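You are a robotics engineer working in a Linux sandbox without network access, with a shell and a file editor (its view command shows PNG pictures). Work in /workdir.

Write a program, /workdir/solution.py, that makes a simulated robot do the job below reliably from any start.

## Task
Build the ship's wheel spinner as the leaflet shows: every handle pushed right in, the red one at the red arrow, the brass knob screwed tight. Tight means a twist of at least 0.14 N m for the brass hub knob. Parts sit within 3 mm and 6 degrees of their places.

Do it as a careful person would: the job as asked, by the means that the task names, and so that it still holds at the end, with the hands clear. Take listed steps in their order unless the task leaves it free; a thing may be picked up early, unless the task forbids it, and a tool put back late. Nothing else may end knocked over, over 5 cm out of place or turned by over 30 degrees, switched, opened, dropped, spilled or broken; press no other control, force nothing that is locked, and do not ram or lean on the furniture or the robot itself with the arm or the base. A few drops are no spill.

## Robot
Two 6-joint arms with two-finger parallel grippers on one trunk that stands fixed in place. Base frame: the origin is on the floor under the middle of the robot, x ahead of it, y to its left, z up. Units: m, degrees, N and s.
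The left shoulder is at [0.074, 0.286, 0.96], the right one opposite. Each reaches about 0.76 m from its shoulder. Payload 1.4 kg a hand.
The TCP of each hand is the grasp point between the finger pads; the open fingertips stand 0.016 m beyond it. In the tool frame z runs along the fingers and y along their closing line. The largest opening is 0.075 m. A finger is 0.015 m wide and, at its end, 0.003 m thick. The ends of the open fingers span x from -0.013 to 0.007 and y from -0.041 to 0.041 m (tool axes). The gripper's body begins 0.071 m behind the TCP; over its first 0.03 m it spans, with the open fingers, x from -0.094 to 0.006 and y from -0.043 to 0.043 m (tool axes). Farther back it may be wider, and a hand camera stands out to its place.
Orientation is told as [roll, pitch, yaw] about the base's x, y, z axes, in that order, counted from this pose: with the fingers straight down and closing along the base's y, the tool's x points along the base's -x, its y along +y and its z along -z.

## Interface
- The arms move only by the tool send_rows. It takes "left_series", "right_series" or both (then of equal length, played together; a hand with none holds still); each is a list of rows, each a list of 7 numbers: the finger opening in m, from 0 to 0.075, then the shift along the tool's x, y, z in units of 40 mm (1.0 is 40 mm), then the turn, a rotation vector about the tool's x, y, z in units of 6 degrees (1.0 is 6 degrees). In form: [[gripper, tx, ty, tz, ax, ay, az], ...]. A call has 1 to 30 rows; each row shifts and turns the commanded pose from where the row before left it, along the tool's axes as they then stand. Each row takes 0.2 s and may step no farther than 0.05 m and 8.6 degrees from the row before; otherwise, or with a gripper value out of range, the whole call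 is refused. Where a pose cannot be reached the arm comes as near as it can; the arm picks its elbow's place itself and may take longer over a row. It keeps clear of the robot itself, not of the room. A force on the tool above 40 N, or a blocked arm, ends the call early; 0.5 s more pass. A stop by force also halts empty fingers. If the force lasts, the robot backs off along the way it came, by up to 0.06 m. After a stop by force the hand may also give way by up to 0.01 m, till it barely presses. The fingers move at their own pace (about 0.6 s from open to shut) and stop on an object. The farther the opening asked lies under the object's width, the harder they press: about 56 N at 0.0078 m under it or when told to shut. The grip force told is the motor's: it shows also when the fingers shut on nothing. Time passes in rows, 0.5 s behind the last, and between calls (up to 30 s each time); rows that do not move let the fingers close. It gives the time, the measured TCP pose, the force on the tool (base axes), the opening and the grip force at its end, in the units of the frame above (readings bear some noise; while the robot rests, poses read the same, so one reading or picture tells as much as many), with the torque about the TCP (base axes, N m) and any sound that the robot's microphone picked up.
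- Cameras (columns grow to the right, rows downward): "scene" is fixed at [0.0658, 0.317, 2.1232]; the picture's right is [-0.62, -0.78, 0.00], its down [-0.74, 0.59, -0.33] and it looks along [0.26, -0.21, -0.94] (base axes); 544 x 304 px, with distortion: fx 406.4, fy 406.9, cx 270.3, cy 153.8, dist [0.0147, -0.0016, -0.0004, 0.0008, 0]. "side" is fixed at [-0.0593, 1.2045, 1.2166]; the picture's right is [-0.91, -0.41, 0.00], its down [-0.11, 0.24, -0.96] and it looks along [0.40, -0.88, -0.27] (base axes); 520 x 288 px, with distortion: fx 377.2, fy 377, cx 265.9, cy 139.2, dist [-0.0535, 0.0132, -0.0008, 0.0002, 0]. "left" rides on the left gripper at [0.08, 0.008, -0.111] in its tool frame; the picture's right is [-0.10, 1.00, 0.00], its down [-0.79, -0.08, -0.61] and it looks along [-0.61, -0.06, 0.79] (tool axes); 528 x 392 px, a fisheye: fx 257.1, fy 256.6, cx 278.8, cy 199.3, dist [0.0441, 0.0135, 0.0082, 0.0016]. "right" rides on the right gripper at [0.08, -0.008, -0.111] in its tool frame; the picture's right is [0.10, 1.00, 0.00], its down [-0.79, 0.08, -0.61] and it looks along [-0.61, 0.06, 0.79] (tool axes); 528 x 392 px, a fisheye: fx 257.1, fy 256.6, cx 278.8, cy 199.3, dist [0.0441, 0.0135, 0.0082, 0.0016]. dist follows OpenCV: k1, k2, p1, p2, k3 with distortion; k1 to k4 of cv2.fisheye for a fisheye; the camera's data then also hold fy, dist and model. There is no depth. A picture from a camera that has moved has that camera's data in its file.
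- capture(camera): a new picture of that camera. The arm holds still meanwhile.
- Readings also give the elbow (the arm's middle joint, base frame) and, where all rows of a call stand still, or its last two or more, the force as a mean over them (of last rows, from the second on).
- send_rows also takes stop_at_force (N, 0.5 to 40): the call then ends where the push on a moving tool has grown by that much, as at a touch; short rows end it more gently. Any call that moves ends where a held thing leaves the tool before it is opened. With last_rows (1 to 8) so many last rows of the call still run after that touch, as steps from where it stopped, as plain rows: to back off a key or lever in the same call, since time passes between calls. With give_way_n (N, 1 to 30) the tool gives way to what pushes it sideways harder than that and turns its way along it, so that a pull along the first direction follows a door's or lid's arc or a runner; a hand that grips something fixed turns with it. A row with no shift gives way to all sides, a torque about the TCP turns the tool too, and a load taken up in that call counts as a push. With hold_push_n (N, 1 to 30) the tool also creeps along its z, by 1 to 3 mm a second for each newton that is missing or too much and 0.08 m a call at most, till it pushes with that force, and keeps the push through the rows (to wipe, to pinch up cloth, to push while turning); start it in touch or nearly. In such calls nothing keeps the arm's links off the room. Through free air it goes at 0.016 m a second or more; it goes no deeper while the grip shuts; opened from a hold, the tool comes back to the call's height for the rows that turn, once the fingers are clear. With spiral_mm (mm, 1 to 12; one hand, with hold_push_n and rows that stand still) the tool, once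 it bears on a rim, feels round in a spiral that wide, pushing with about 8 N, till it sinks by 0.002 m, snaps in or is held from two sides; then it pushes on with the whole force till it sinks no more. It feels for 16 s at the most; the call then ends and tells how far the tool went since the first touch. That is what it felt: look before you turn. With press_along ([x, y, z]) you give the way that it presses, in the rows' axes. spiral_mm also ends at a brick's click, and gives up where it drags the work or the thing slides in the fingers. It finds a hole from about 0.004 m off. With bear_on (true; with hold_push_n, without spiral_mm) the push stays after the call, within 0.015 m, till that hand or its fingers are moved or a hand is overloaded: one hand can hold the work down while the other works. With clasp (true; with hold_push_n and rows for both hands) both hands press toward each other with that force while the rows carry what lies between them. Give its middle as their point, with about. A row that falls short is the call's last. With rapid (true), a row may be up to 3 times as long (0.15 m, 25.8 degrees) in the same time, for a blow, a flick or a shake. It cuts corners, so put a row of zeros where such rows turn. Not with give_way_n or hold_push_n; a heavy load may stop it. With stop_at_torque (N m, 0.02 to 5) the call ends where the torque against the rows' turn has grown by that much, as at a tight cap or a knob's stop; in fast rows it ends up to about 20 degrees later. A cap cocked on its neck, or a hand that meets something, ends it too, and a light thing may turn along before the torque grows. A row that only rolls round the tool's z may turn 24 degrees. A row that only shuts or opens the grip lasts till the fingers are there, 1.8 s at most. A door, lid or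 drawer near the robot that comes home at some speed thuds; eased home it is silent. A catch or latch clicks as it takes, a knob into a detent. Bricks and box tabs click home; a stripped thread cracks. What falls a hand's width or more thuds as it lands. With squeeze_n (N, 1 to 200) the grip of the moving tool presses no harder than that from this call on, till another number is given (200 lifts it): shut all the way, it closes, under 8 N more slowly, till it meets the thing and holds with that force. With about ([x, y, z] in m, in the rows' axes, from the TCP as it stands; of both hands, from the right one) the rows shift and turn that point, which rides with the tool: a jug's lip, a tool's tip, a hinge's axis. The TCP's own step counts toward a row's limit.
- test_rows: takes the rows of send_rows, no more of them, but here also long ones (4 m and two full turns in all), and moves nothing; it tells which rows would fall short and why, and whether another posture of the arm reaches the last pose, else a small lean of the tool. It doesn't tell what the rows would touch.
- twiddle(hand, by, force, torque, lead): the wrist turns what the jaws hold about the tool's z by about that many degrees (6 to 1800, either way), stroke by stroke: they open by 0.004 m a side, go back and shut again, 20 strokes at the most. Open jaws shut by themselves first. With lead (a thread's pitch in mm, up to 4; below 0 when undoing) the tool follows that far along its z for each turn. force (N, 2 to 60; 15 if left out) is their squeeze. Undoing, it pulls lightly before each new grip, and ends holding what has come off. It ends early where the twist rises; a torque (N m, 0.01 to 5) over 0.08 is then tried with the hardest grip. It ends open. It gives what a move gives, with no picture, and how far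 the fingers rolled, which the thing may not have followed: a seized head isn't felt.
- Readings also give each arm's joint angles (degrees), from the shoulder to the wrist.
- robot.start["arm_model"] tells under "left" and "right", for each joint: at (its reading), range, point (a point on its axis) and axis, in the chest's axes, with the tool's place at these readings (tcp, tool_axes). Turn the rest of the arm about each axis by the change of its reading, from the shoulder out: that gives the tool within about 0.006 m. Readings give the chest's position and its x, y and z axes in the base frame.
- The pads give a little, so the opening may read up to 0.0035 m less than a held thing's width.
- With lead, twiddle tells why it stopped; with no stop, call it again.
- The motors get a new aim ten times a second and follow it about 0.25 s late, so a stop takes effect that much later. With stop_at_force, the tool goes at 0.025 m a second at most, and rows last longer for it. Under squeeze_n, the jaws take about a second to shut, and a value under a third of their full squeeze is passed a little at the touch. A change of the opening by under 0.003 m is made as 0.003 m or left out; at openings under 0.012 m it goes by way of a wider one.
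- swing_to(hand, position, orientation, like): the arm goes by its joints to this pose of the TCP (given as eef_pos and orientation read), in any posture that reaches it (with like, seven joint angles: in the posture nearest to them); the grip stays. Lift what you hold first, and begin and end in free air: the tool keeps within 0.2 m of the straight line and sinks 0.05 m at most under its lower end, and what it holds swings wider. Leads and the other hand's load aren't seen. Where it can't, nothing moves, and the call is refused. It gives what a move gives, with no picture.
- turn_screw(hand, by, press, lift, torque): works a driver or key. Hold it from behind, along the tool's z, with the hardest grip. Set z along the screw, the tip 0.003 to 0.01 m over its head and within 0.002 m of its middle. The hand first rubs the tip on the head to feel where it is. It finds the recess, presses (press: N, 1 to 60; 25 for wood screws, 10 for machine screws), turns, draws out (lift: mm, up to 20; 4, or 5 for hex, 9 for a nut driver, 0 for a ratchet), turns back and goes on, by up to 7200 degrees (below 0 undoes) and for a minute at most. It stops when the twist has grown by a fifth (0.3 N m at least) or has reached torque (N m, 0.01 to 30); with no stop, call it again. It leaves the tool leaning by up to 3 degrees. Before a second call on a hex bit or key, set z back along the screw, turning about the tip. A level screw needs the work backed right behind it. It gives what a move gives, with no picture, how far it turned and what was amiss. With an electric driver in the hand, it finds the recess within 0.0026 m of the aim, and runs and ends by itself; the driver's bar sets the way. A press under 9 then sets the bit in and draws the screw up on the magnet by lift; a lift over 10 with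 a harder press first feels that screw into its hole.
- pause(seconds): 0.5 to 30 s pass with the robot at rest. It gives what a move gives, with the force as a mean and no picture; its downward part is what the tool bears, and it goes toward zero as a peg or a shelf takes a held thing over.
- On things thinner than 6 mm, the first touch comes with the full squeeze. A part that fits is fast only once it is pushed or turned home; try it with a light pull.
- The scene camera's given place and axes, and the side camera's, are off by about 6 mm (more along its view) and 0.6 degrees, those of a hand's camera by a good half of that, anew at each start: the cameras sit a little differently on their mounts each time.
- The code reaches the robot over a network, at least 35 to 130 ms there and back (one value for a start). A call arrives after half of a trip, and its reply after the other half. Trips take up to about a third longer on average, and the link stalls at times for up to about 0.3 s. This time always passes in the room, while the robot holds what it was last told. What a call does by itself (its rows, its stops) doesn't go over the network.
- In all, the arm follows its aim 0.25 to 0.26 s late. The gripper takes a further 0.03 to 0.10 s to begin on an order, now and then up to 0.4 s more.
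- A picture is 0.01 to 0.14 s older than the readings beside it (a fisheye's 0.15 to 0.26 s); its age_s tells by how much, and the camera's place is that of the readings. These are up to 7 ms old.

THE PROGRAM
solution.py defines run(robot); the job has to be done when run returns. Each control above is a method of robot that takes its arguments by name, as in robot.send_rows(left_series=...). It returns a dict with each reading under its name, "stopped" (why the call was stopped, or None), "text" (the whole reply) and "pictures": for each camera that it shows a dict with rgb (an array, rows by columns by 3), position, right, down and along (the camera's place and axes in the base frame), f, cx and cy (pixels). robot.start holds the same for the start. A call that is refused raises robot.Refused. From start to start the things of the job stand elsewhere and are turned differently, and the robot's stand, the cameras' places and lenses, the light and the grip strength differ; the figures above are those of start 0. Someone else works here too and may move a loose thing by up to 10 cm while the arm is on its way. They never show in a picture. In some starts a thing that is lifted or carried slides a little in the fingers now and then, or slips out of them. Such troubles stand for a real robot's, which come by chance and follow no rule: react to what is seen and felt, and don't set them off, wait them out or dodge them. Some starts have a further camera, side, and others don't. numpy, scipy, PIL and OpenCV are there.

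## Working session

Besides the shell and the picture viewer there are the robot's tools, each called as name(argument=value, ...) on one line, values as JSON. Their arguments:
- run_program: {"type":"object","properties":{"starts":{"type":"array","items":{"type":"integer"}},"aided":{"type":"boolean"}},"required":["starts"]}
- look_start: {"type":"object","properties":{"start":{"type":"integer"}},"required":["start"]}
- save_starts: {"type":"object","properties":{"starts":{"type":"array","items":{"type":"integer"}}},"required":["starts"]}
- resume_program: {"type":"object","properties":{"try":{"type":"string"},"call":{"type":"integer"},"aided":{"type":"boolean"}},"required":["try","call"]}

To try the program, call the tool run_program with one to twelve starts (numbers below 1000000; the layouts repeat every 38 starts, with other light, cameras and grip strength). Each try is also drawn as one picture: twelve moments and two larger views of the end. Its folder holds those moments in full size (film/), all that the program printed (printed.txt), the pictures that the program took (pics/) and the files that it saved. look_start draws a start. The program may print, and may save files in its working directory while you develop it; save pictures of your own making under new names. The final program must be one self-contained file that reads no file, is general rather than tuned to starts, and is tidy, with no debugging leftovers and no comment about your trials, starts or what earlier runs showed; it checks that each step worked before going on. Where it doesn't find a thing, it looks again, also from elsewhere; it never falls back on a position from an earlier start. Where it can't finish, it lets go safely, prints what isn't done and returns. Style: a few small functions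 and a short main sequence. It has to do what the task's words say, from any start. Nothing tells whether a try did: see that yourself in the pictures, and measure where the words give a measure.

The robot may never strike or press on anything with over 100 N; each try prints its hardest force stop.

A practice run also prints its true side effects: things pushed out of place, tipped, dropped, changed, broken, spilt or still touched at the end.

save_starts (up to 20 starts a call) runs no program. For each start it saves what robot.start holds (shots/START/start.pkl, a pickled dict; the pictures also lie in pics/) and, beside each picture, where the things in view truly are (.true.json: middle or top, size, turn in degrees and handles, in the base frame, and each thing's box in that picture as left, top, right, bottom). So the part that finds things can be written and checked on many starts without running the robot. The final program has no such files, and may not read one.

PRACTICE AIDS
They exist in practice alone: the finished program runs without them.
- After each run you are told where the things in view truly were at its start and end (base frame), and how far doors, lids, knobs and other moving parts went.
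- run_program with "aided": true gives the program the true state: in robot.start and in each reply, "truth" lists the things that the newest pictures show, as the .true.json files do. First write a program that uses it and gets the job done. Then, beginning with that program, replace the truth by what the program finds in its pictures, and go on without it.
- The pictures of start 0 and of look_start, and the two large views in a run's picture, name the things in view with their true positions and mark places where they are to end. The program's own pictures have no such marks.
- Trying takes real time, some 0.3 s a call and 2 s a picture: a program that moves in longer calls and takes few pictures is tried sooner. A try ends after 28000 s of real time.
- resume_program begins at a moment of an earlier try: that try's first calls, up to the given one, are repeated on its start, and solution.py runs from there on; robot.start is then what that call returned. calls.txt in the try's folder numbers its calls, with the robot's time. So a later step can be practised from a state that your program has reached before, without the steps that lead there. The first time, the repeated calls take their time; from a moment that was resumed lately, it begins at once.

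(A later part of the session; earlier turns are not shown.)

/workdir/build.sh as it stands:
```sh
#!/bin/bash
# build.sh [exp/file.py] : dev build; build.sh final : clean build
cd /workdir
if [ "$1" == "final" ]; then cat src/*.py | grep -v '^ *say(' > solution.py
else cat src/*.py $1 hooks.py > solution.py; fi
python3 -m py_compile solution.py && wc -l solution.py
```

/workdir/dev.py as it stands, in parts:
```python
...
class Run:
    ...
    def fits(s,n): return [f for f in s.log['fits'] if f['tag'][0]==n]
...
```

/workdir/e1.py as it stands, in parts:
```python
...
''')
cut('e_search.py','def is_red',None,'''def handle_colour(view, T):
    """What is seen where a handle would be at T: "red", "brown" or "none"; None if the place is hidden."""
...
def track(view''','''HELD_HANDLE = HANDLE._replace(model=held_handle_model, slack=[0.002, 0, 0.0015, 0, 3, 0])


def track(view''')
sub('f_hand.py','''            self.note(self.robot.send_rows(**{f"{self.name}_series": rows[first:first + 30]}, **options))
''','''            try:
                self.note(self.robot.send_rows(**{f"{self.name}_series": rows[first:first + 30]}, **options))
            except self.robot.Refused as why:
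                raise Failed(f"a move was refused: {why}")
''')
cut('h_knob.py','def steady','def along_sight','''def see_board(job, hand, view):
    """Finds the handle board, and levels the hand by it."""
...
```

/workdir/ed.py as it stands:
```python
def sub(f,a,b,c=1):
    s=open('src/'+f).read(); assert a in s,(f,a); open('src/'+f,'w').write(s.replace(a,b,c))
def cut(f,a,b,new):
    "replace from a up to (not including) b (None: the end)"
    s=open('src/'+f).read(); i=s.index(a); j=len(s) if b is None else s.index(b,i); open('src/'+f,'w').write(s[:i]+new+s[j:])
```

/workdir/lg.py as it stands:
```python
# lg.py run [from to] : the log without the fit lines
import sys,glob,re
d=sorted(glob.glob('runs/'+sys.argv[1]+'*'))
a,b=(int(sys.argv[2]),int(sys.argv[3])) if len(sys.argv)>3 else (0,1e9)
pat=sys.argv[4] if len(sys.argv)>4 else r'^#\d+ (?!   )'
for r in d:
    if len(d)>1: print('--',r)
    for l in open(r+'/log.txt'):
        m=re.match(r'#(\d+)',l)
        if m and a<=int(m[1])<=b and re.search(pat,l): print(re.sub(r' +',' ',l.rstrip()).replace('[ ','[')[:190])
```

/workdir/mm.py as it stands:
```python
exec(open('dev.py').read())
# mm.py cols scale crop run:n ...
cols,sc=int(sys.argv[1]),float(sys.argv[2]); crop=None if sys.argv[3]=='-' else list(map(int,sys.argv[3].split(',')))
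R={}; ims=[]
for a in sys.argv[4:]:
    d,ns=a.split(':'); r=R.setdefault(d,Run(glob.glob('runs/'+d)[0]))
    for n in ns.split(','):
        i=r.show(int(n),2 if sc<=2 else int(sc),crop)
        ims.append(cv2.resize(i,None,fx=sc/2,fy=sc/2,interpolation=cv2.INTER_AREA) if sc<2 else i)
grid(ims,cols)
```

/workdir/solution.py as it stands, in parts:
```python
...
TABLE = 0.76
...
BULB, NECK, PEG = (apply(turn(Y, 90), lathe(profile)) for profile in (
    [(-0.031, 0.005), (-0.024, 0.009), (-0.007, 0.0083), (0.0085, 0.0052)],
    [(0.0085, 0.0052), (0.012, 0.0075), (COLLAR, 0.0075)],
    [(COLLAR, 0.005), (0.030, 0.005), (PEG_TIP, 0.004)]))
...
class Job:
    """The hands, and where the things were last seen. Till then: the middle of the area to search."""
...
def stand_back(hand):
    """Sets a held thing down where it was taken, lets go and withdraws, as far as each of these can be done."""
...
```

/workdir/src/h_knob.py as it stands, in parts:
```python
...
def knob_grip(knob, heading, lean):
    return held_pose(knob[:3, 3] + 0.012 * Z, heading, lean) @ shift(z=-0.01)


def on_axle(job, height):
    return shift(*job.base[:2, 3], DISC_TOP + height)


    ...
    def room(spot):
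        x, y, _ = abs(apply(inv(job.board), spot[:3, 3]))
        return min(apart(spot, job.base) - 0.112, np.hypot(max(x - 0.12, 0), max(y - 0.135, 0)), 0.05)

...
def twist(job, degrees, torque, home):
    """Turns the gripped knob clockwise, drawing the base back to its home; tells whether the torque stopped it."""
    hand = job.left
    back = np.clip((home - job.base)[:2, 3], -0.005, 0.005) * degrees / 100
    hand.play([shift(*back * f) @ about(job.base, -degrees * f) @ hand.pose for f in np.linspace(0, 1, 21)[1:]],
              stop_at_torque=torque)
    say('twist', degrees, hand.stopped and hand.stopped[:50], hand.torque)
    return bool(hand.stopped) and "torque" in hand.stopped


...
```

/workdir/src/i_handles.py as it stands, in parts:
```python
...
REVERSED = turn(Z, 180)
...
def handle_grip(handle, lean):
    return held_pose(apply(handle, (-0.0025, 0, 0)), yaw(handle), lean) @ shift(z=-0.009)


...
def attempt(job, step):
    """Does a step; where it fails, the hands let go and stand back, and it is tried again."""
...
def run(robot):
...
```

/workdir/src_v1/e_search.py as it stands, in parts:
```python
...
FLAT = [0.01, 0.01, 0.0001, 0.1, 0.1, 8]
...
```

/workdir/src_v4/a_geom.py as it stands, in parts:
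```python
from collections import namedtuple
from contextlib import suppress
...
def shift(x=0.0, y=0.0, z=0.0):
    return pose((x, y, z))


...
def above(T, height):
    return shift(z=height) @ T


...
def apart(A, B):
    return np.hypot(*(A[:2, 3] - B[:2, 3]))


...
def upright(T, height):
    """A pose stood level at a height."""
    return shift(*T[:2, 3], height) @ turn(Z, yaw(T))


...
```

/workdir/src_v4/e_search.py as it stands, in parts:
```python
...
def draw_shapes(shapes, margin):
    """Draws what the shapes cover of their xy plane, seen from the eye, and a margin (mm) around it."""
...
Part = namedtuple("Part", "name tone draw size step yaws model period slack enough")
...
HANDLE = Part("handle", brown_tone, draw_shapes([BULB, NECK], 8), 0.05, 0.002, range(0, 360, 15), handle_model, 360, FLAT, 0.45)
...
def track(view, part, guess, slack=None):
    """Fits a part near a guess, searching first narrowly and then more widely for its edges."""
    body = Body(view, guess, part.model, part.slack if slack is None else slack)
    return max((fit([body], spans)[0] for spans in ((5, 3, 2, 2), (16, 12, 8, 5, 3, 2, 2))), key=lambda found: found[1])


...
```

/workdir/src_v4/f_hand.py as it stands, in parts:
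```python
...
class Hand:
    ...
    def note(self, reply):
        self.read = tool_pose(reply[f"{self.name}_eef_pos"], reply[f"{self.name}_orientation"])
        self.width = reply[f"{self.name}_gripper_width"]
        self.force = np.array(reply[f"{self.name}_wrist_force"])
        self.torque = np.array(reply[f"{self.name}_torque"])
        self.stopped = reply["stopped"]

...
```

```bash
cd /workdir && cat src/g_job.py
```

```text
# ---------------------------------------------------------------- looking and taking

CLEAR = 0.885           # fingertips pass over everything at this height
LEANS = (10, 15, 20, 25, 30, 35, 40)


class Job:
    """The hands, and where the things were last seen. Till then: the middle of the area to search."""

    def __init__(self, robot):
        self.left, self.right = Hand(robot, "left"), Hand(robot, "right")
        self.board = shift(0.46, -0.2, BOARD_TOP)
        self.base = shift(0.46, 0.1, DISC_TOP)
        self.wheel = shift(0.43, 0.42, BOARD_TOP + WHEEL_THICK)
        self.knob = self.front = None
        self.avoid = []         # places at which the wheel is better not taken
        self.fallen = None      # where the part of the present step slipped out
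        self.started = False    # whether that part is on its stud or in its hole
        self.failures = 0       # of the present step
        self.handles = 0        # how many are right in


def easiest(options, poses, cost):
    """The cheapest option among those whose (hand, pose) pairs all lie well within reach."""
    return max(options, key=lambda option: min(12, *(hand.ease(T) for hand, T in poses(option))) - cost(option))


def gaze(hand, place):
    """Holds the camera over a place, so that the fingers do not hide it."""
    def over(lean):
        return held_pose(place[:3, 3], hand.bearing(place), lean) @ shift(-0.026, 0, -0.15)
    hand.travel(over(easiest((0, *LEANS), lambda lean: [(hand, over(lean))], lambda lean: 0.1 * lean)), CLEAR, 0.015)


def views(hand, place, from_here=True):
    """Pictures of a place: from where the hand is, from over it and from around it."""
    if from_here:
        yield hand.look()
    for aside in ((0, 0), (-0.05, 0.08), (-0.05, -0.08), (0.05, 0)):
        gaze(hand, shift(*aside) @ place)
        yield hand.look()


def look_for(hand, part, near, reach, from_here=True):
    for view in views(hand, near, from_here):
        T = sight(view, part, near, reach)
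        if T is not None:
            return view, T
    raise Failed(f"the {part.name} is not to be seen")


def survey(job):
    job.board = job.front = job.right.level(*look_for(job.right, BOARD, job.board, 0.2, False), BOARD_TOP)
    park(job.right)
    job.base = job.left.level(*look_for(job.left, BASE, job.base, 0.22, False), DISC_TOP)
    job.knob = job.board @ shift(0.06, 0)


def approach(hand, thing, grip_on, see, heights):
    """Comes down over a thing, looking again at each height and following if it has moved."""
    for height in heights:
        for _ in range(4):
            hand.travel(above(grip_on(thing), height), CLEAR, 0.003)
            thing = see(thing)
            if hand.miss(above(grip_on(thing), height)) < 0.015 + 0.25 * height:
                break
        else:
            raise Failed("the hand does not get over the thing")
    return thing


def take(hand, grip, width):
    """Goes down to a grip and shuts the fingers, which must then have the right width between them."""
    if apart(hand.pose, grip) > 0.009:
        hand.move(above(grip, hand.pose[2, 3] - grip[2, 3]))
    for within in (0.0015, 0.0025):
        if hand.miss(grip) > within:
            hand.move(grip, within, 0.008)
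    opening = hand.opening
    hand.grip(0)
    say('take', hand.width, round(hand.miss(grip), 4))
    if abs(hand.width - width) > 0.0022:
        let_go(hand, opening)
        raise Failed(f"the {hand.name} hand missed its grip")
    hand.taken_at = hand.read


def let_go(hand, opening):
    hand.grip(opening)
    hand.move(hand.eased(above(hand.pose, 0.045)), 0.01, 0.012)


def park(hand):
    rest = held_pose((0.32, 0.3 * np.sign(hand.root[1]), 0.95), 0, 10)
    if hand.miss(rest) > 0.03:
        hand.travel(rest, CLEAR, 0.02)


def stand_back(hand):
    """Sets a held thing down where it was taken, lets go and withdraws, as far as each of these can be done."""
    if hand.held is not None:
        with suppress(Failed):
            hand.travel(above(hand.pose @ inv(hand.read) @ hand.taken_at, 0.02), CLEAR, 0.002)
            hand.push(-Z, 3, 10)
    if hand.opening == 0:
        with suppress(Failed):
            let_go(hand, min(hand.width + 0.02, OPEN))
    with suppress(Failed):
        park(hand)


# ---------------------------------------------------------------- the wheel

RIM_WIDTH, RIM_OPENING = 0.0215, 0.045
PLAY = [0.0002, 0.0002, 0.0002, 0.3, 0.3, 8]        # of the wheel on its axle


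def rim_grip(wheel, angle, side, lean):
    """A grip on the rim at an angle between two spokes; the fingers lean along the rim to one side."""
    heading = angle + 90 * side
    return wheel @ held_pose(0.0755 * radial(angle) - 0.001 * Z - 0.007 * radial(heading), heading, lean)


def seat_of(job):
    return shift(*job.base[:2, 3], DISC_TOP + WHEEL_TOP)


def see_spinner(job, hand, view, turning=True):
    """Finds the base with the wheel on it, and levels the hand by both. A wheel not turning keeps its place on the base."""
    on_base, base = inv(job.base) @ job.wheel, None
    wheel = sight(view, WHEEL, job.wheel) if turning else None
    if wheel is not None:
        under = wheel @ shift(z=-WHEEL_TOP) @ turn(Z, yaw(job.base) - yaw(wheel))
        base = sight(view.without(wheel, WHEEL_SHAPES), BASE, under, 0.01)
        base = under if base is None else base
        on_base = shift(z=WHEEL_TOP) @ turn(Z, yaw(inv(base) @ wheel))
    else:
        base = sight(view.without(job.wheel, WHEEL_SHAPES, 4), BASE, job.base)
        if base is None:
            return False
    bodies = [Body(view.without(base @ on_base, WHEEL_SHAPES), base, base_model, FIXED),
              Body(view, base @ on_base, wheel_model, PLAY if turning else FIXED)]
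    (base, _), (wheel, _) = fit(bodies, (4, 3, 2, 2), LOOSE)
    job.base = hand.level(view, base, DISC_TOP)
    job.wheel = job.base @ inv(base) @ wheel
    say('  spinner', desc(inv(job.base) @ job.wheel), truly('numb'), truly('ship'))
    return True


def find_spinner(job, hand, from_here=True):
    for view in views(hand, job.wheel, from_here):
        if see_spinner(job, hand, view):
            return view
    raise Failed("the wheel is not to be seen on its base")


def find_wheel(job, from_here=True, reach=0.13):
    view, T = look_for(job.left, WHEEL, job.wheel, reach, from_here)
    job.wheel = job.left.level(view, T, job.wheel[2, 3]) if tilt(T) < 8 else T
    return view


def plan_rim_grip(job):
    """A grip away from the places to avoid, and the yaw at which the wheel is then best set down."""
    hand = job.left

    def poses(way):
        *grip, goal = way
        return [(hand, above(rim_grip(T, *grip), h)) for T in (job.wheel, seat_of(job) @ turn(Z, goal)) for h in (0, 0.08)]

    def cost(way):
        grips = [T for _, T in poses(way)[::2]]
        return (0.1 * way[2] + 0.05 * sum(abs(wrap(azimuth(-T[:3, 0]) - hand.bearing(T))) for T in grips)
                + 14 * sum(apart(grips[0], place) < 0.045 for place in job.avoid))

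    ways = [(angle, side, lean, hand.bearing(job.base) + aside - angle - 90 * side)
            for angle, side, lean, aside in product(range(30, 360, 60), (1, -1), LEANS[:5], (-40, -20, 0, 20, 40))]
    return easiest(ways, poses, cost)


def pick_wheel(job):
    """Takes the wheel, clear of the peg in the middle of its board; returns the yaw at which to set it down."""
    hand = job.left

    def see(_):
        find_wheel(job)
        return job.wheel

    hand.opening = RIM_OPENING
    if job.fallen is not None:
        job.wheel, job.fallen = upright(job.fallen, BOARD_TOP + WHEEL_THICK), None
    view = find_wheel(job, False, 0.25)
    board = sight(view.without(job.wheel, WHEEL_SHAPES), BOARD, shift(*job.wheel[:2, 3], BOARD_TOP))
    if board is not None:
        job.avoid.append(board)
    for _ in range(3):
        planned, (*grip, goal) = job.wheel, plan_rim_grip(job)
        say('grip', grip, round(goal), board is not None and round(apart(board, rim_grip(job.wheel, *grip)), 3))
        approach(hand, job.wheel, lambda T: rim_grip(T, *grip), see, [0.08])
        if apart(planned, job.wheel) < 0.015 and abs(wrap(yaw(planned) - yaw(job.wheel))) < 10:
            break
    approach(hand, job.wheel, lambda T: rim_grip(T, *grip), see, [0.03])
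    job.avoid.append(rim_grip(job.wheel, *grip))
    take(hand, rim_grip(job.wheel, *grip), RIM_WIDTH)
    hand.held = inv(hand.pose) @ job.wheel
    hand.move(above(hand.pose, 0.035), 0.01, 0.008)
    check_held_wheel(hand, hand.look())
    return goal


def check_held_wheel(hand, view):
    """Finds the wheel in the hand, where the fingertips must still reach well down its rim."""
    wheel = sight(view, WHEEL, hand.pose @ hand.held, 0.03)
    say('  rim grip', hand.width, wheel is not None and (inv(wheel) @ hand.pose @ shift(z=0.016))[2, 3])
    if wheel is None or (inv(wheel) @ hand.pose @ shift(z=0.016))[2, 3] > -0.008:
        raise Failed("the wheel has slid in the fingers")
    hand.held = inv(hand.pose) @ wheel


def see_held_wheel(job):
    """Finds the wheel in the hand and the base under it; returns the wheel's place over its seat."""
    hand = job.left
    for view in views(hand, job.base):
        check_held_wheel(hand, view)
        base = sight(view.without(hand.pose @ hand.held, WHEEL_SHAPES), BASE, job.base)
        if base is not None:
            job.base = hand.level(view, base, DISC_TOP)
            say('  over seat', desc(inv(seat_of(job)) @ hand.pose @ hand.held), truly('numb'), truly('ship'))
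            return inv(seat_of(job)) @ hand.pose @ hand.held
    raise Failed("the base is not to be seen under the wheel")


def lower_wheel(job, goal):
    """Centres the held wheel over the axle and lowers it; where the hub catches, it is lifted and centred again."""
    hand = job.left

    def aim(height):
        return above(seat_of(job), height) @ turn(Z, goal) @ inv(hand.held)

    def centre(height, within):
        for _ in range(8):
            hand.travel(aim(height), CLEAR, within)
            over = see_held_wheel(job)
            if np.hypot(*over[:2, 3]) < within and tilt(over) < 1.5:
                return

    centre(0.06, 0.004)
    centre(0.042, 0.002)
    for _ in range(6):
        centre(0.028, 0.0009)
        hand.play(hand.line(aim(0.012), 0.003))
        over = see_held_wheel(job)
        if over[2, 3] < 0.0175:
            hand.play(hand.line(aim(0), 0.003))
            return
    raise Failed("the wheel does not go onto the axle")


def is_seated(job):
    view, wheel = look_for(job.left, WHEEL, job.wheel, 0.13)
    base = sight(view.without(wheel, WHEEL_SHAPES), BASE, job.base)
    job.wheel, over = wheel, inv(job.base if base is None else base) @ wheel
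    say('  seated', desc(over))
    return np.linalg.norm(over[:3, 3] - WHEEL_TOP * Z) < 0.003 and tilt(over) < 4


def mount_wheel(job):
    lower_wheel(job, pick_wheel(job))
    job.wheel = upright(job.left.pose @ job.left.held, DISC_TOP + WHEEL_TOP)
    let_go(job.left, RIM_OPENING)
    if not is_seated(job):
        raise Failed("the wheel does not sit on its axle")
```

```bash
cd /workdir && cat src/i_handles.py; cat hooks.py
```

```text
# ---------------------------------------------------------------- the handles

HANDLE_WIDTH, HANDLE_OPENING = 0.0165, 0.038
HOME = PEG_TIP - COLLAR         # how deep a peg goes
PUSH = 8                        # N
REVERSED = turn(Z, 180)
IN_HOLE = [0.004, 0.0005, 0.0002, 0, 1, 3]


def handle_grip(handle, lean):
    return held_pose(apply(handle, (-0.0025, 0, 0)), yaw(handle), lean) @ shift(z=-0.009)


def in_hole(wheel, depth):
    """The pose of a handle whose peg is so deep in the hole on the wheel's x axis."""
    return wheel @ shift(RIM_OUT + PEG_TIP - depth, 0, -WHEEL_THICK / 2) @ turn(Z, 180)


def find_arrow(job):
    """Takes the hole at the red arrow as the one to work on."""
    job.left.opening = OPEN
    for view in views(job.left, job.wheel, False):
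        if see_spinner(job, job.left, view):
            marks = arrow_marks(view, job.wheel)
            say('marks', marks)
            if marks.max() > max(0.7, np.sort(marks)[-2] + 0.3):
                job.wheel = job.wheel @ turn(Z, 60 * np.argmax(marks))
                return
    raise Failed("the red arrow is not to be seen")


def present_hole(job):
    """The left hand turns the hole toward the right arm, and then keeps hold of the rim."""
    hand = job.left
    for _ in range(8):
        hold = job.right.bearing(job.base) + 30
        left_to_go = (yaw(job.wheel) - hold - 150 + 12) % 360 - 12
        angle = min(range(30, 360, 60), key=lambda a: abs(wrap(yaw(job.wheel) + a - hold - min(left_to_go, 48))))
        stroke = wrap(yaw(job.wheel) + angle - hold)
        lean = easiest(LEANS, lambda lean: [(hand, above(rim_grip(seat_of(job), hold + a, -1, lean), h))
                                            for a in (0, stroke) for h in (0, 0.045)], lambda lean: 0.1 * lean)
        say('present', round(left_to_go), round(stroke), lean)

        def see(_):
            find_spinner(job, hand)
            return upright(job.wheel, DISC_TOP + WHEEL_TOP)

        hand.opening = RIM_OPENING
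        wheel = approach(hand, job.wheel, lambda T: rim_grip(T, angle, -1, lean), see, [0.045])
        take(hand, rim_grip(wheel, angle, -1, lean), RIM_WIDTH)
        stroke = wrap(yaw(wheel) + angle - hold)
        hand.play([about(wheel, -a) @ hand.pose for a in np.linspace(0, stroke, int(abs(stroke) / 6) + 2)[1:]])
        job.wheel = about(wheel, -stroke) @ job.wheel
        if not see_spinner(job, hand, hand.look()):
            raise Failed("the wheel is not to be seen in the hand")
        if abs(wrap(yaw(job.wheel) - hold - 150)) < 12:
            return
        let_go(hand, RIM_OPENING)
    raise Failed("the wheel does not turn")


def centred(held):
    """A handle's pose in the tool's axes, as the fingers line it up midway between them."""
    x, y = unit(held[:3, 0] * [1, 0, 1]), Y * np.sign(held[1, 1])
    return pose(held[:3, 3] * [1, 0, 1], np.column_stack([x, y, np.cross(x, y)]))


def stray_handle(job, colour, place, from_here=True):
    """The handle of a colour that lies about nearest to a place, or None."""
    for view in views(job.right, place, from_here):
        if any([see(job, job.right, view) for see in landmarks(job, place)[::-1]]):
            view, found = view.without(job.wheel, WHEEL_SHAPES, 3), []
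            for k in range(job.handles):
                view = view.without(in_hole(job.wheel @ turn(Z, -60 * (k + 1)), HOME), HANDLE_SHAPES, 4)
            for T in search(view, upright(place, BOARD_TOP + LYING), 0.17, HANDLE, 5):
                T = along_sight(view.pose, T, ground(job, T) + LYING)
                T, share = max((track(view, HANDLE, guess) for guess in (T, T @ shift(-0.012) @ REVERSED)), key=lambda f: f[1])
                say('    stray', round(share, 2), desc(T), handle_colour(view, T))
                if share > HANDLE.enough and handle_colour(view, T) == colour:
                    found.append(T)
            if found:
                return min(found, key=lambda T: apart(T, place))


def lay_back(job, colour, empty):
    """Finds a handle that lies about and lays it into one of the empty cradles."""
    hand = job.right

    def see(*places, from_here=True):
        for place in places:
            T = stray_handle(job, colour, place, from_here)
            if T is not None:
                return T
        raise Failed(f"no {colour} handle is to be seen")

    def cost(option):
        return 0.2 * abs(option[1] - 20) + 8 * (apart(handle @ option[0] @ shift(0.04), job.base) < RIM_OUT + 0.02)

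    def grip_on(T):
        return above(handle_grip(T @ way, lean), 0.002)

    present_hole(job)
    stand_back(job.left)
    handle = see(in_hole(seat_of(job) @ turn(Z, hand.bearing(job.base) + 180), 0), job.board, from_here=False)
    way, lean, cradle = easiest(
        product((np.eye(4), REVERSED), (0, *LEANS), empty),
        lambda o: [(hand, above(handle_grip(T @ o[0], o[1]), h)) for T in (handle, job.board @ o[2]) for h in (0, 0.05)], cost)
    say('lay back', desc(handle), yaw(way), lean)
    handle = approach(hand, handle, grip_on, see, (0.07, 0.035))
    take(hand, grip_on(handle), HANDLE_WIDTH)
    hand.held = centred(inv(hand.pose) @ handle)
    hand.move(above(hand.pose, 0.06), 0.01, 0.01)
    gaze(hand, job.board)
    for height in (0.05, 0.02, 0.001):
        see_board(job, hand, hand.look())
        hand.travel(above(job.board @ cradle, height) @ inv(hand.held), CLEAR, 0.002)
    let_go(hand, HANDLE_OPENING)


def find_handle(job, colour):
    """A cradle that holds a handle of a colour."""
    job.right.opening = HANDLE_OPENING
    for _ in range(3):
        empty = {}
        for view in views(job.right, job.board @ shift(-0.03), False):
            if see_board(job, job.right, view):
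                seen = [handle_colour(view, job.board @ cradle) for cradle in CRADLES]
                say('  cradles', seen)
                if colour in seen:
                    return CRADLES[seen.index(colour)]
                empty.update({k: CRADLES[k] for k in range(6) if seen[k] == "none"})
        if empty:
            lay_back(job, colour, empty.values())
    raise Failed(f"no {colour} handle is to be had")


def handle_lean(job, handle):
    places = (handle, in_hole(seat_of(job) @ turn(Z, job.right.bearing(job.base) + 180), HOME + 0.01))
    return easiest(LEANS[2:], lambda lean: [(job.right, above(handle_grip(T, lean), h)) for T in places for h in (0, 0.05)]
                   + [(job.right, handle_grip(places[1], lean - 6))],
                   lambda lean: 0.3 * lean)


def pick_handle(job, colour, cradle):
    hand, lean = job.right, handle_lean(job, job.board @ cradle)
    say('handle lean', lean)

    def see(_):
        for view in views(hand, job.board):
            if see_board(job, hand, view) and handle_colour(view, job.board @ cradle) == colour:
                return job.board @ cradle
        raise Failed("a handle has left its cradle")

    def grip_on(T):
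        return handle_grip(T @ shift(0.0012 * min(job.failures, 2)), lean)

    handle = approach(hand, job.board @ cradle, grip_on, see, (0.06, 0.025))
    take(hand, grip_on(handle), HANDLE_WIDTH)
    hand.held = centred(inv(hand.pose) @ handle)
    say('  held', desc(hand.held))
    hand.move(above(hand.pose, 0.025), 0.01, 0.008)


def see_held_handle(job, gripped):
    """Finds the hole and the handle in the hand; returns the peg's tip in the axes of the hole."""
    hand = job.right
    view = hand.look()
    handle, share = track(view, HELD_HANDLE, hand.pose @ gripped)
    say('    in hand', round(share, 2), desc(inv(gripped) @ inv(hand.pose) @ handle))
    if share > 0.35:
        hand.held = inv(hand.pose) @ handle
    if not see_spinner(job, hand, view.without(hand.pose @ hand.held, HANDLE_SHAPES, 1), False):
        raise Failed("the base is not to be seen under the handle")
    tip = apply(inv(in_hole(job.wheel, 0)) @ hand.pose @ hand.held, (PEG_TIP, 0, 0)) - PEG_TIP * X
    say('  tip', (tip * 1e3).round(1), truly_in())
    return tip


def try_hole(job, gripped, aside):
    """Aims the peg a little aside of the hole's middle and pushes; tells whether it went in."""
    hand = job.right
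    for depth, within in ((-0.015, 0.003), (-0.003, 0.0008)):
        for _ in range(6):
            hand.move(in_hole(job.wheel, depth) @ shift(0, *aside) @ inv(hand.held), within, 0.01)
            if np.hypot(*(see_held_handle(job, gripped)[1:] - aside) * (1, 0.7)) < within:
                break
    for force in (PUSH, PUSH + 2):
        hand.push(in_hole(job.wheel, 0)[:3, 0], force, 12)
        depth, _, rise = see_held_handle(job, gripped)
        say('pushed', force, round(depth * 1e3, 1), round(rise * 1e3, 1))
        if depth < 0.0025 or rise < -0.012:
            return False
        if depth > HOME - 0.0025:
            break
    return depth > HOME - 0.005


def insert_handle(job):
    """The peg is aimed high, since it slides down under the push, and differently each time that it meets the rim."""
    hand, gripped = job.right, job.right.held
    hand.travel(above(in_hole(job.wheel, -0.04), 0.015) @ inv(gripped), TABLE + 0.075)
    see_held_handle(job, gripped)
    for aside in ((0, 2), (0, 2), (0, 3.5), (1.2, 2.5), (-1.2, 2.5), (0, 0)):
        try:
            if try_hole(job, gripped, np.array(aside) / 1000):
                job.started, hand.held = True, None
                return
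        finally:
            if hand.held is not None:
                hand.move(in_hole(job.wheel, -0.02) @ inv(hand.held), 0.005, 0.008)
        see_spinner(job, job.left, job.left.look())
        see_held_handle(job, gripped)
    raise Failed("a handle does not go into its hole")


def handle_depth(job, view):
    """How deep a handle is seen in the hole, or None."""
    handle, share = max((track(view, HANDLE, in_hole(job.wheel, depth), IN_HOLE) for depth in (HOME, HOME / 2)),
                        key=lambda found: found[1])
    depth = (inv(in_hole(job.wheel, 0)) @ handle)[0, 3]
    say('  depth', round(share, 2), round(depth * 1e3, 1), truly_in())
    return depth if share > 0.35 else None


def push_again(job):
    """Takes hold of a handle that stands proud, and pushes harder than before."""
    hand, lean = job.right, handle_lean(job, in_hole(job.wheel, HOME))
    hand.opening = HANDLE_OPENING
    hand.travel(above(handle_grip(in_hole(job.wheel, HOME), lean), 0.045), CLEAR, 0.006)
    view = hand.look()
    depth = handle_depth(job, view) if see_spinner(job, hand, view, False) else None
    if depth is not None:
        take(hand, handle_grip(in_hole(job.wheel, depth), lean), HANDLE_WIDTH)
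        hand.push(in_hole(job.wheel, 0)[:3, 0], PUSH + 4 * job.failures, 10)


def check_handle(job):
    """Looks from above whether the handle is right in."""
    job.left.opening = OPEN
    for view in views(job.left, job.wheel, False):
        depth = handle_depth(job, view) if see_spinner(job, job.left, view) else None
        if depth is not None and depth < HOME - 0.0002 - 0.0004 * min(job.failures, 3):
            raise Failed("a handle is not right in")
        if depth is not None:
            return
    job.started = False
    raise Failed("a handle is not in its hole")


def fit_handle(job):
    if job.started:
        present_hole(job)
        push_again(job)
    else:
        colour = "brown" if job.handles else "red"
        cradle = find_handle(job, colour)
        present_hole(job)
        pick_handle(job, colour, cradle)
        insert_handle(job)
    let_go(job.right, HANDLE_OPENING)
    gaze(job.right, job.board @ shift(-0.03))
    let_go(job.left, RIM_OPENING)
    check_handle(job)
    job.wheel, job.handles = job.wheel @ turn(Z, 60), job.handles + 1


# ---------------------------------------------------------------- the job

def attempt(job, step):
    """Does a step; where it fails, the hands let go and stand back, and it is tried again."""
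    job.fallen, job.started, job.failures = None, False, 0
    while True:
        try:
            say('==', step.__name__)
            return step(job)
        except Failed as why:
            say('FAILED', step.__name__, why)
            if isinstance(why, Slipped):
                job.fallen = why.place
            stand_back(job.right)
            stand_back(job.left)
            job.failures += 1
            if job.failures == 6:
                raise


def run(robot):
    job = Job(robot)
    try:
        for step in (survey, mount_wheel, fit_knob, find_arrow, *[fit_handle] * 6):
            attempt(job, step)
    except Failed as why:
        print("Not done:", why)
    stand_back(job.right)
    stand_back(job.left)


# ======== dev hooks
import pickle as _pk, time as _time, traceback as _tb
np.set_printoptions(precision=4, suppress=True, linewidth=200)
_LOG = dict(calls=[], fits=[], notes=[])
def desc(T): return f"{(T[:3,3]*1e3).round(1)} tilt {np.degrees(np.cross(Z,T[:3,2]))[:2].round(1)} yaw {azimuth(T[:3,0]):.1f}"
class _Proxy:
    def __init__(s, r): s._r = r; s.n = 0; s.start = r.start; s.Refused = r.Refused; s.last = r.start
    def __getattr__(s, k):
        f = getattr(s._r, k)
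        def g(**a):
            s.n += 1
            try: r = f(**a)
            except s.Refused as e:
                say(f'  {k} REFUSED {e}'); _LOG['calls'].append((s.n, k, a, dict(text=str(e)))); raise
            _LOG['calls'].append((s.n, k, a, {x: y for x, y in r.items() if x != 'pictures'}))
            if k != 'capture': s.last = r
            else: s.truth = r.get('truth'); s.pic = s.n
            if r.get('stopped') and VERBOSE: say(f'  {k} stopped: {str(r["stopped"])[:160]}')
            return r
        return g
VERBOSE = True
_fit = fit
def fit(bodies, spans, common=FIXED):
    res = _fit(bodies, spans, common)
    for (view, guess, model, slack), (T, q) in zip(bodies, res):
        if hasattr(view, 'tag') and getattr(model, '__name__', '') != 'fingers_model':
            _LOG['fits'].append(dict(tag=view.tag, pose=view.pose.copy(), clear=cv2.imencode('.png', np.uint8(view.clear * 255))[1], guess=guess, T=T, q=q, model=getattr(model, '__name__', '?'), joint=len(bodies) > 1))
    return res
_look = Hand.look
def _look2(self, *a, **k):
    v = _look(self, *a, **k); v.tag = (self.robot.n, self.name)
    _LOG['notes'].append(dict(tag=v.tag, pose=v.pose.copy(), tool=self.pose, read=self.read, mount=self.mount, width=self.width, truth=self.robot.truth))
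    return v
Hand.look = _look2
_F = None
def say(*a):
    global _F
    if _F is None: _F = open('log.txt', 'w')
    print(f'#{_P.n}', *a, file=_F, flush=True)
_attempt = attempt
def attempt(job, step):
    _LOG.setdefault('jobs', {})[_P.n] = dict({k: v for k, v in vars(job).items() if k not in ('left', 'right')},
        **{h.name: {k: (list(v) if k == 'mounts' else copy(v)) for k, v in vars(h).items() if k != 'robot'} for h in (job.left, job.right)})
    return _attempt(job, step)
def saved_job(robot, run, n):
    d = _pk.load(open(f'/workdir/runs/{run}/log.pkl', 'rb'))['jobs'][n]; job = Job.__new__(Job); vars(job).update(d)
    for name in ('left', 'right'):
        h = Hand.__new__(Hand); vars(h).update(d[name]); h.robot = robot; h.note(robot.start); setattr(job, name, h)
    return job
_run = run
def run(robot):
    global _P
    _P = _Proxy(robot); t = _time.process_time()
    try: _run(_P)
    except Exception: print(_tb.format_exc())
    print('calls', _P.n, 'cpu', round(_time.process_time() - t), 'robot time', _P.last.get('time_s'))
    _pk.dump(_LOG, open('log.pkl', 'wb'))

def restore(robot, run, n):
    log = _pk.load(open(f'/workdir/runs/{run}/log.pkl', 'rb')); hands = []
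    model = _pk.load(open('/workdir/shots/0/start.pkl', 'rb'))
    for name in ('left', 'right'):
        note = [x for x in log['notes'] if x['tag'][1] == name and x['tag'][0] <= n][-1]
        h = Hand.__new__(Hand); h.robot, h.name = robot, name
        h.root = np.array(model["chest position"]) + np.array(model["arm_model"][name]["point"][0]) * [1, 1, 0]
        h.tilt = note['tool'][:3, :3] @ note['read'][:3, :3].T; h.offset = note['tool'][:3, 3] - note['read'][:3, 3]
        h.mount = h.told_mount = note['mount']; h.mounts = [(2, h.mount)] * 30
        rows = [c[2][name + '_series'] for c in log['calls'] if c[0] <= n and name + '_series' in c[2]]
        h.opening = rows[-1][-1][0] if rows else OPEN
        h.note(robot.start); hands.append(h)
    return hands, log
def true(name):
    return next((t for t in _P.truth or [] if t['name'].startswith(name)), None)
def truly(name):
    t = true(name)
    return t and f"<{name[:4]} {t['centre'][0]*1e3:.0f} {t['centre'][1]*1e3:.0f} {t['centre'][2]*1e3:.0f} y{t['yaw']:.0f} t{t['tilt']}>"
def truly_in():
    w = true('ship'); H = [t for t in _P.truth or [] if 'wheel handle' in t['name']]
    if not w or not H: return ''
    d = [np.array(t['centre']) - w['centre'] for t in H]
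    return '<depths ' + ' '.join(f'{117 - np.hypot(*v[:2]) * 1e3:.1f}/{v[2]*1e3:.0f}' for v in d if np.hypot(*v[:2]) < .17) + '>'

def restore_job(robot, run, n):
    "a job from the fits of a logged run, at call n"
    (L, R), log = restore(robot, run, n)
    job = Job.__new__(Job); job.left, job.right = L, R
    F = [f for f in log['fits'] if f['tag'][0] <= n]
    base, wheel = [[f for f in F if f['model'] == m and f['joint']][-1]['T'] for m in ('base_model', 'wheel_model')]
    job.base = upright(base, DISC_TOP); job.wheel = job.base @ inv(base) @ wheel
    job.board = job.front = upright([f for f in F if f['model'] == 'board_model'][-1]['T'], BOARD_TOP)
    job.fallen, job.started, job.handles, job.knob = None, 0, 0, None
    L.held = R.held = None
    return job, log
def told():
    return ' | '.join(l[:260] for l in _P.last['text'].split('\n') if l and not l.startswith(('left', 'right', 'time', 'chest', 'truth')))
```

```bash
cd /workdir && python3 mm.py 2 1 - 035_start70:82,87 && python3 lg.py 035_start70 104 130
```

```text
#104 spinner [0.1 0. 46.1] tilt [-0.1 0.3] yaw -6.4 None None
#104 knob [358.5 29.3 760. ] tilt [0. 0.] yaw -0.5 None
#106 take 0.0309 0.0005
#108 held [3.6 0. 21.5] tilt [0.4 -10.3] yaw 178.3
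#113 spinner [0.2 0. 46.1] tilt [0. -0.2] yaw -6.4 None None
#113 over stud 0.79 [-7.3 6.7 88.9] tilt [0.5 1.3] yaw 34.2 None
#116 spinner [0.2 0.1 46.1] tilt [0. -0.2] yaw -6.3 None None
#116 over stud 0.79 [0.6 1.4 67.2] tilt [0.2 1. ] yaw 34.4 None
#118 hover [0.3 0.3 0.2] tilt [0.3 0.4] yaw 34.2
#121 spinner [0.2 0.1 46.1] tilt [0. -0.2] yaw -6.4 None None
#121 over stud 0.72 [-0.8 -0.1 55.6] tilt [0.2 0.3] yaw 34.2 None
#122 twist 100 None [0.25 0.02 0.06]
#127 spinner [0.2 0.1 46.1] tilt [0. -0.2] yaw -6.3 None None
#127 knob height 0.67 0.0547 None
#130 twist 100 None [0.13 0.24 0.07]
```

View /workdir/v/a.png

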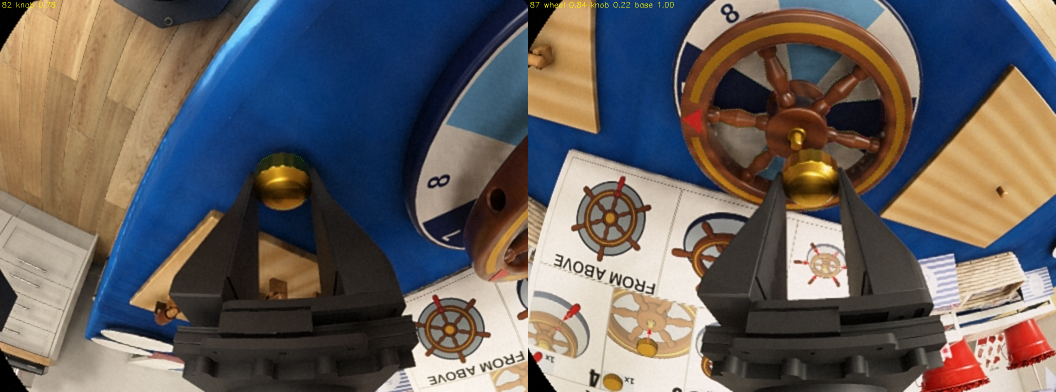

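```bash
cd /workdir && cat mm.py && python3 mm.py 4 4 240,130,330,230 035_start70:82,87,108,113
```

```text
exec(open('dev.py').read())
# mm.py cols scale crop run:n ...
cols,sc=int(sys.argv[1]),float(sys.argv[2]); crop=None if sys.argv[3]=='-' else list(map(int,sys.argv[3].split(',')))
R={}; ims=[]
for a in sys.argv[4:]:
    d,ns=a.split(':'); r=R.setdefault(d,Run(glob.glob('runs/'+d)[0]))
    for n in ns.split(','):
        i=r.show(int(n),2 if sc<=2 else int(sc),crop)
        ims.append(cv2.resize(i,None,fx=sc/2,fy=sc/2,interpolation=cv2.INTER_AREA) if sc<2 else i)
grid(ims,cols)
```

View /workdir/v/a.png

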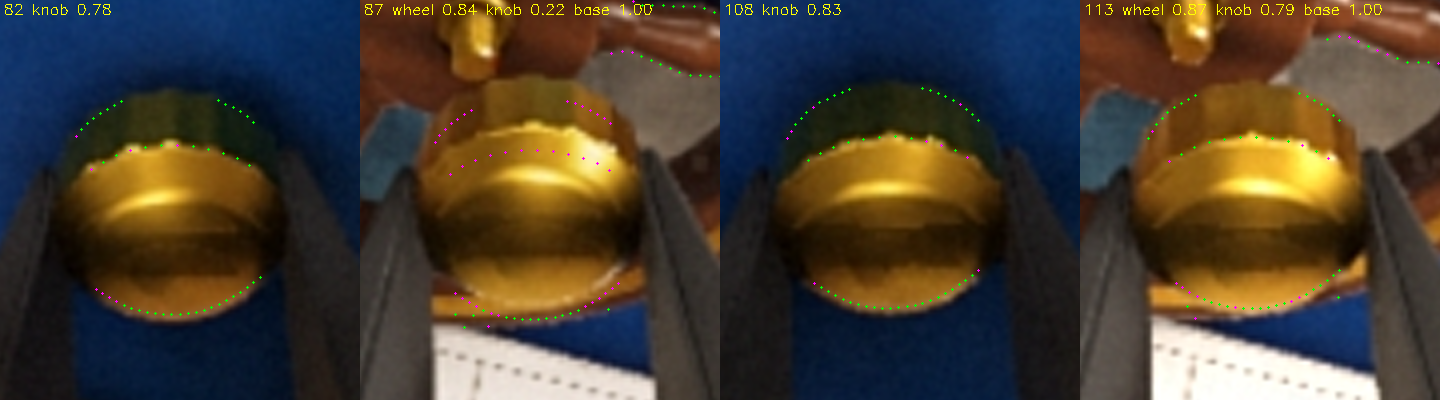

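```bash
cd /workdir && ./build.sh final && cat > /tmp/unused.py <<'E'
import ast,re,collections
src=open('/workdir/solution.py').read(); t=ast.parse(src)
loads=collections.Counter(n.id for n in ast.walk(t) if isinstance(n,ast.Name) and isinstance(n.ctx,ast.Load))
attrs=collections.Counter(n.attr for n in ast.walk(t) if isinstance(n,ast.Attribute) and isinstance(n.ctx,ast.Load))
for n in t.body:
    names=[]
    if isinstance(n,(ast.FunctionDef,ast.ClassDef)): names=[n.name]
    elif isinstance(n,ast.Assign): names=[x.id for tt in n.targets for x in ast.walk(tt) if isinstance(x,ast.Name)]
    elif isinstance(n,(ast.Import,ast.ImportFrom)): names=[(a.asname or a.name) for a in n.names]
    for x in names:
        if not loads[x]: print('unused global',x)
for n in ast.walk(t):
    if isinstance(n,ast.Attribute) and isinstance(n.ctx,ast.Store) and not attrs[n.attr]: print('unused attr',n.attr,n.lineno)
    if isinstance(n,ast.ClassDef):
        for f in n.body:
            if isinstance(f,ast.FunctionDef) and not attrs[f.name] and not f.name.startswith('__'): print('unused method',f.name)
    if isinstance(n,ast.FunctionDef):
        l={x.id for x in ast.walk(n) if isinstance(x,ast.Name) and isinstance(x.ctx,ast.Load)}
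        for x in ast.walk(n):
            if isinstance(x,ast.Name) and isinstance(x.ctx,ast.Store) and x.id not in l and x.id!='_': print('unused local',n.name,x.id,x.lineno)
        for a in n.args.args:
            if a.arg not in l and a.arg not in('_','self'): print('unused arg',n.name,a.arg)
import builtins
defined={x.id for x in ast.walk(t) if isinstance(x,ast.Name) and isinstance(x.ctx,ast.Store)}|{x.name for x in ast.walk(t) if isinstance(x,(ast.FunctionDef,ast.ClassDef))}|{a.arg for x in ast.walk(t) if isinstance(x,ast.arguments) for a in x.args}|{(a.asname or a.name) for x in ast.walk(t) if isinstance(x,(ast.Import,ast.ImportFrom)) for a in x.names}|set(dir(builtins))|{x.name for x in ast.walk(t) if isinstance(x,ast.ExceptHandler)}
print('undefined',[k for k in loads if k not in defined])
print('long',[(i+1,len(l)) for i,l in enumerate(src.split('\n')) if len(l)>125])
E
python3 /tmp/unused.py; grep -n 'say\|truth\|open(\|print' solution.py
```

```text
1462 solution.py
unused global run
unused arg fingers_model view
unused arg fingers_model T
unused arg draw_base eye
unused arg draw_board eye
unused attr force 563
unused attr torque 564
undefined []
long [(482, 128), (552, 126), (1041, 126), (1042, 129), (1168, 128), (1255, 127), (1284, 127)]
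1460:        print("Not done:", why)
```

```bash
cd /workdir && grep -l Traceback runs/*/printed.txt | tail; for n in 482 552 1041 1042 1168 1255 1284; do sed -n ${n}p solution.py; done; cat ed.py
```

```text
runs/013_start0/printed.txt
runs/027_start38/printed.txt
HANDLE = Part("handle", brown_tone, draw_shapes([BULB, NECK], 8), 0.05, 0.002, range(0, 360, 15), handle_model, 360, FLAT, 0.45)
        self.root = np.array(robot.start["chest position"]) + np.array(robot.start["arm_model"][name]["point"][0]) * [1, 1, 0]
    spots = [upright(job.front @ shift(x, y), TABLE) for x, y in product(np.arange(-0.115, 0, 0.01), np.arange(0, 0.4, 0.01))]
    return max(spots, key=lambda spot: room(spot) - 0.05 * max(apart(spot, shift(*hand.root)) for hand in (job.left, job.right)))
        lambda way: [(hand, knob_grip(on_axle(job, h), bearing + a, way[0])) for h in (0.045, 0.09) for a in (-way[1], way[1])],
                T, share = max((track(view, HANDLE, guess) for guess in (T, T @ shift(-0.012) @ REVERSED)), key=lambda f: f[1])
        lambda o: [(hand, above(handle_grip(T @ o[0], o[1]), h)) for T in (handle, job.board @ o[2]) for h in (0, 0.05)], cost)
def sub(f,a,b,c=1):
    s=open('src/'+f).read(); assert a in s,(f,a); open('src/'+f,'w').write(s.replace(a,b,c))
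def cut(f,a,b,new):
    "replace from a up to (not including) b (None: the end)"
    s=open('src/'+f).read(); i=s.index(a); j=len(s) if b is None else s.index(b,i); open('src/'+f,'w').write(s[:i]+new+s[j:])
```

```bash
cd /workdir && grep -A12 Traceback runs/027_start38/printed.txt | cut -c1-200; cp -r src src_v5; cat > /tmp/e.py <<'E'
from ed import *
sub('f_hand.py','''        self.force = np.array(reply[f"{self.name}_wrist_force"])
        self.torque = np.array(reply[f"{self.name}_torque"])
''','')
sub('h_knob.py',", hand.stopped[:50]" if False else "hand.stopped[:50], hand.torque)","hand.stopped[:50])")
sub('e_search.py','''HANDLE = Part("handle", brown_tone, draw_shapes([BULB, NECK], 8), 0.05, 0.002, range(0, 360, 15), handle_model, 360, FLAT, 0.45)''',
'''HANDLE = Part("handle", brown_tone, draw_shapes([BULB, NECK], 8), 0.05, 0.002, range(0, 360, 15),
              handle_model, 360, FLAT, 0.45)''')
sub('f_hand.py','''        self.root = np.array(robot.start["chest position"]) + np.array(robot.start["arm_model"][name]["point"][0]) * [1, 1, 0]
''','''        shoulder = np.array(robot.start["arm_model"][name]["point"][0])
        self.root = np.array(robot.start["chest position"]) + shoulder * [1, 1, 0]
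''')
sub('h_knob.py','''    spots = [upright(job.front @ shift(x, y), TABLE) for x, y in product(np.arange(-0.115, 0, 0.01), np.arange(0, 0.4, 0.01))]
    return max(spots, key=lambda spot: room(spot) - 0.05 * max(apart(spot, shift(*hand.root)) for hand in (job.left, job.right)))
''','''    def reach(spot):
        return max(apart(spot, shift(*hand.root)) for hand in (job.left, job.right))

    grid = product(np.arange(-0.115, 0, 0.01), np.arange(0, 0.4, 0.01))
    spots = [upright(job.front @ shift(x, y), TABLE) for x, y in grid]
    return max(spots, key=lambda spot: room(spot) - 0.05 * reach(spot))
''')
sub('h_knob.py','''        lambda way: [(hand, knob_grip(on_axle(job, h), bearing + a, way[0])) for h in (0.045, 0.09) for a in (-way[1], way[1])],
''','''        lambda way: [(hand, knob_grip(on_axle(job, h), bearing + a, way[0]))
                     for h in (0.045, 0.09) for a in (-way[1], way[1])],
''')
sub('i_handles.py','''                T, share = max((track(view, HANDLE, guess) for guess in (T, T @ shift(-0.012) @ REVERSED)), key=lambda f: f[1])
''','''                fits = [track(view, HANDLE, guess) for guess in (T, T @ shift(-0.012) @ REVERSED)]
                T, share = max(fits, key=lambda fitted: fitted[1])
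''')
sub('i_handles.py','''        lambda o: [(hand, above(handle_grip(T @ o[0], o[1]), h)) for T in (handle, job.board @ o[2]) for h in (0, 0.05)], cost)
''','''        lambda o: [(hand, above(handle_grip(T @ o[0], o[1]), h)) for T in (handle, job.board @ o[2]) for h in (0, 0.05)],
        cost)
''')
cut('i_handles.py','def run(robot):',None,'''def run(robot):
    job = Job(robot)
    steps = [survey, mount_wheel, fit_knob, find_arrow] + [fit_handle] * 6
    try:
        while steps:
            attempt(job, steps[0])
            del steps[0]
    except Failed as why:
        print(f"Gave up: {why}. Not done:", ", ".join(step.__name__.replace("_", " ") for step in steps))
    stand_back(job.right)
    stand_back(job.left)
''')
sub('a_geom.py','from collections import namedtuple','''"""Builds the ship's wheel spinner: the wheel onto its axle, the knob, then the six handles, the red one first.

Each part is found by fitting a model of its edges to the hand cameras' pictures, and the hands are steered by those fits.
"""
from collections import namedtuple''')
E
PYTHONPATH=. python3 /tmp/e.py && ./build.sh final && python3 /tmp/unused.py; grep -n '#\|"""' solution.py | grep -i 'start\|trial\|run\|earlier\|seen in' 
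```

```text
Traceback (most recent call last):
  File "solution.py", line 1478, in run
    try: _run(_P)
         ~~~~^^^^
  File "solution.py", line 1422, in run
    park(hand)
    ~~~~^^^^^^
  File "solution.py", line 776, in park
    hand.travel(rest, CLEAR, 0.02)
    ~~~~~~~~~~~^^^^^^^^^^^^^^^^^^^
  File "solution.py", line 632, in travel
    self.move(above(self.pose, height - self.pose[2, 3]), 0.012)
    ~~~~~~~~~^^^^^^^^^^^^^^^^^^^^^^^^^^^^^^^^^^^^^^^^^^^^^^^^^^^
1475 solution.py
unused global run
unused arg fingers_model view
unused arg fingers_model T
unused arg draw_base eye
unused arg draw_board eye
undefined []
long []
604:        """Runs through tool poses, one row each."""
710:        self.started = False    # whether that part is on its stud or in its hole
1152:    """Runs the knob down stroke by stroke. It is tight once it stalls the wrist or takes the base along."""
1398:    """How deep a handle is seen in the hole, or None."""
```

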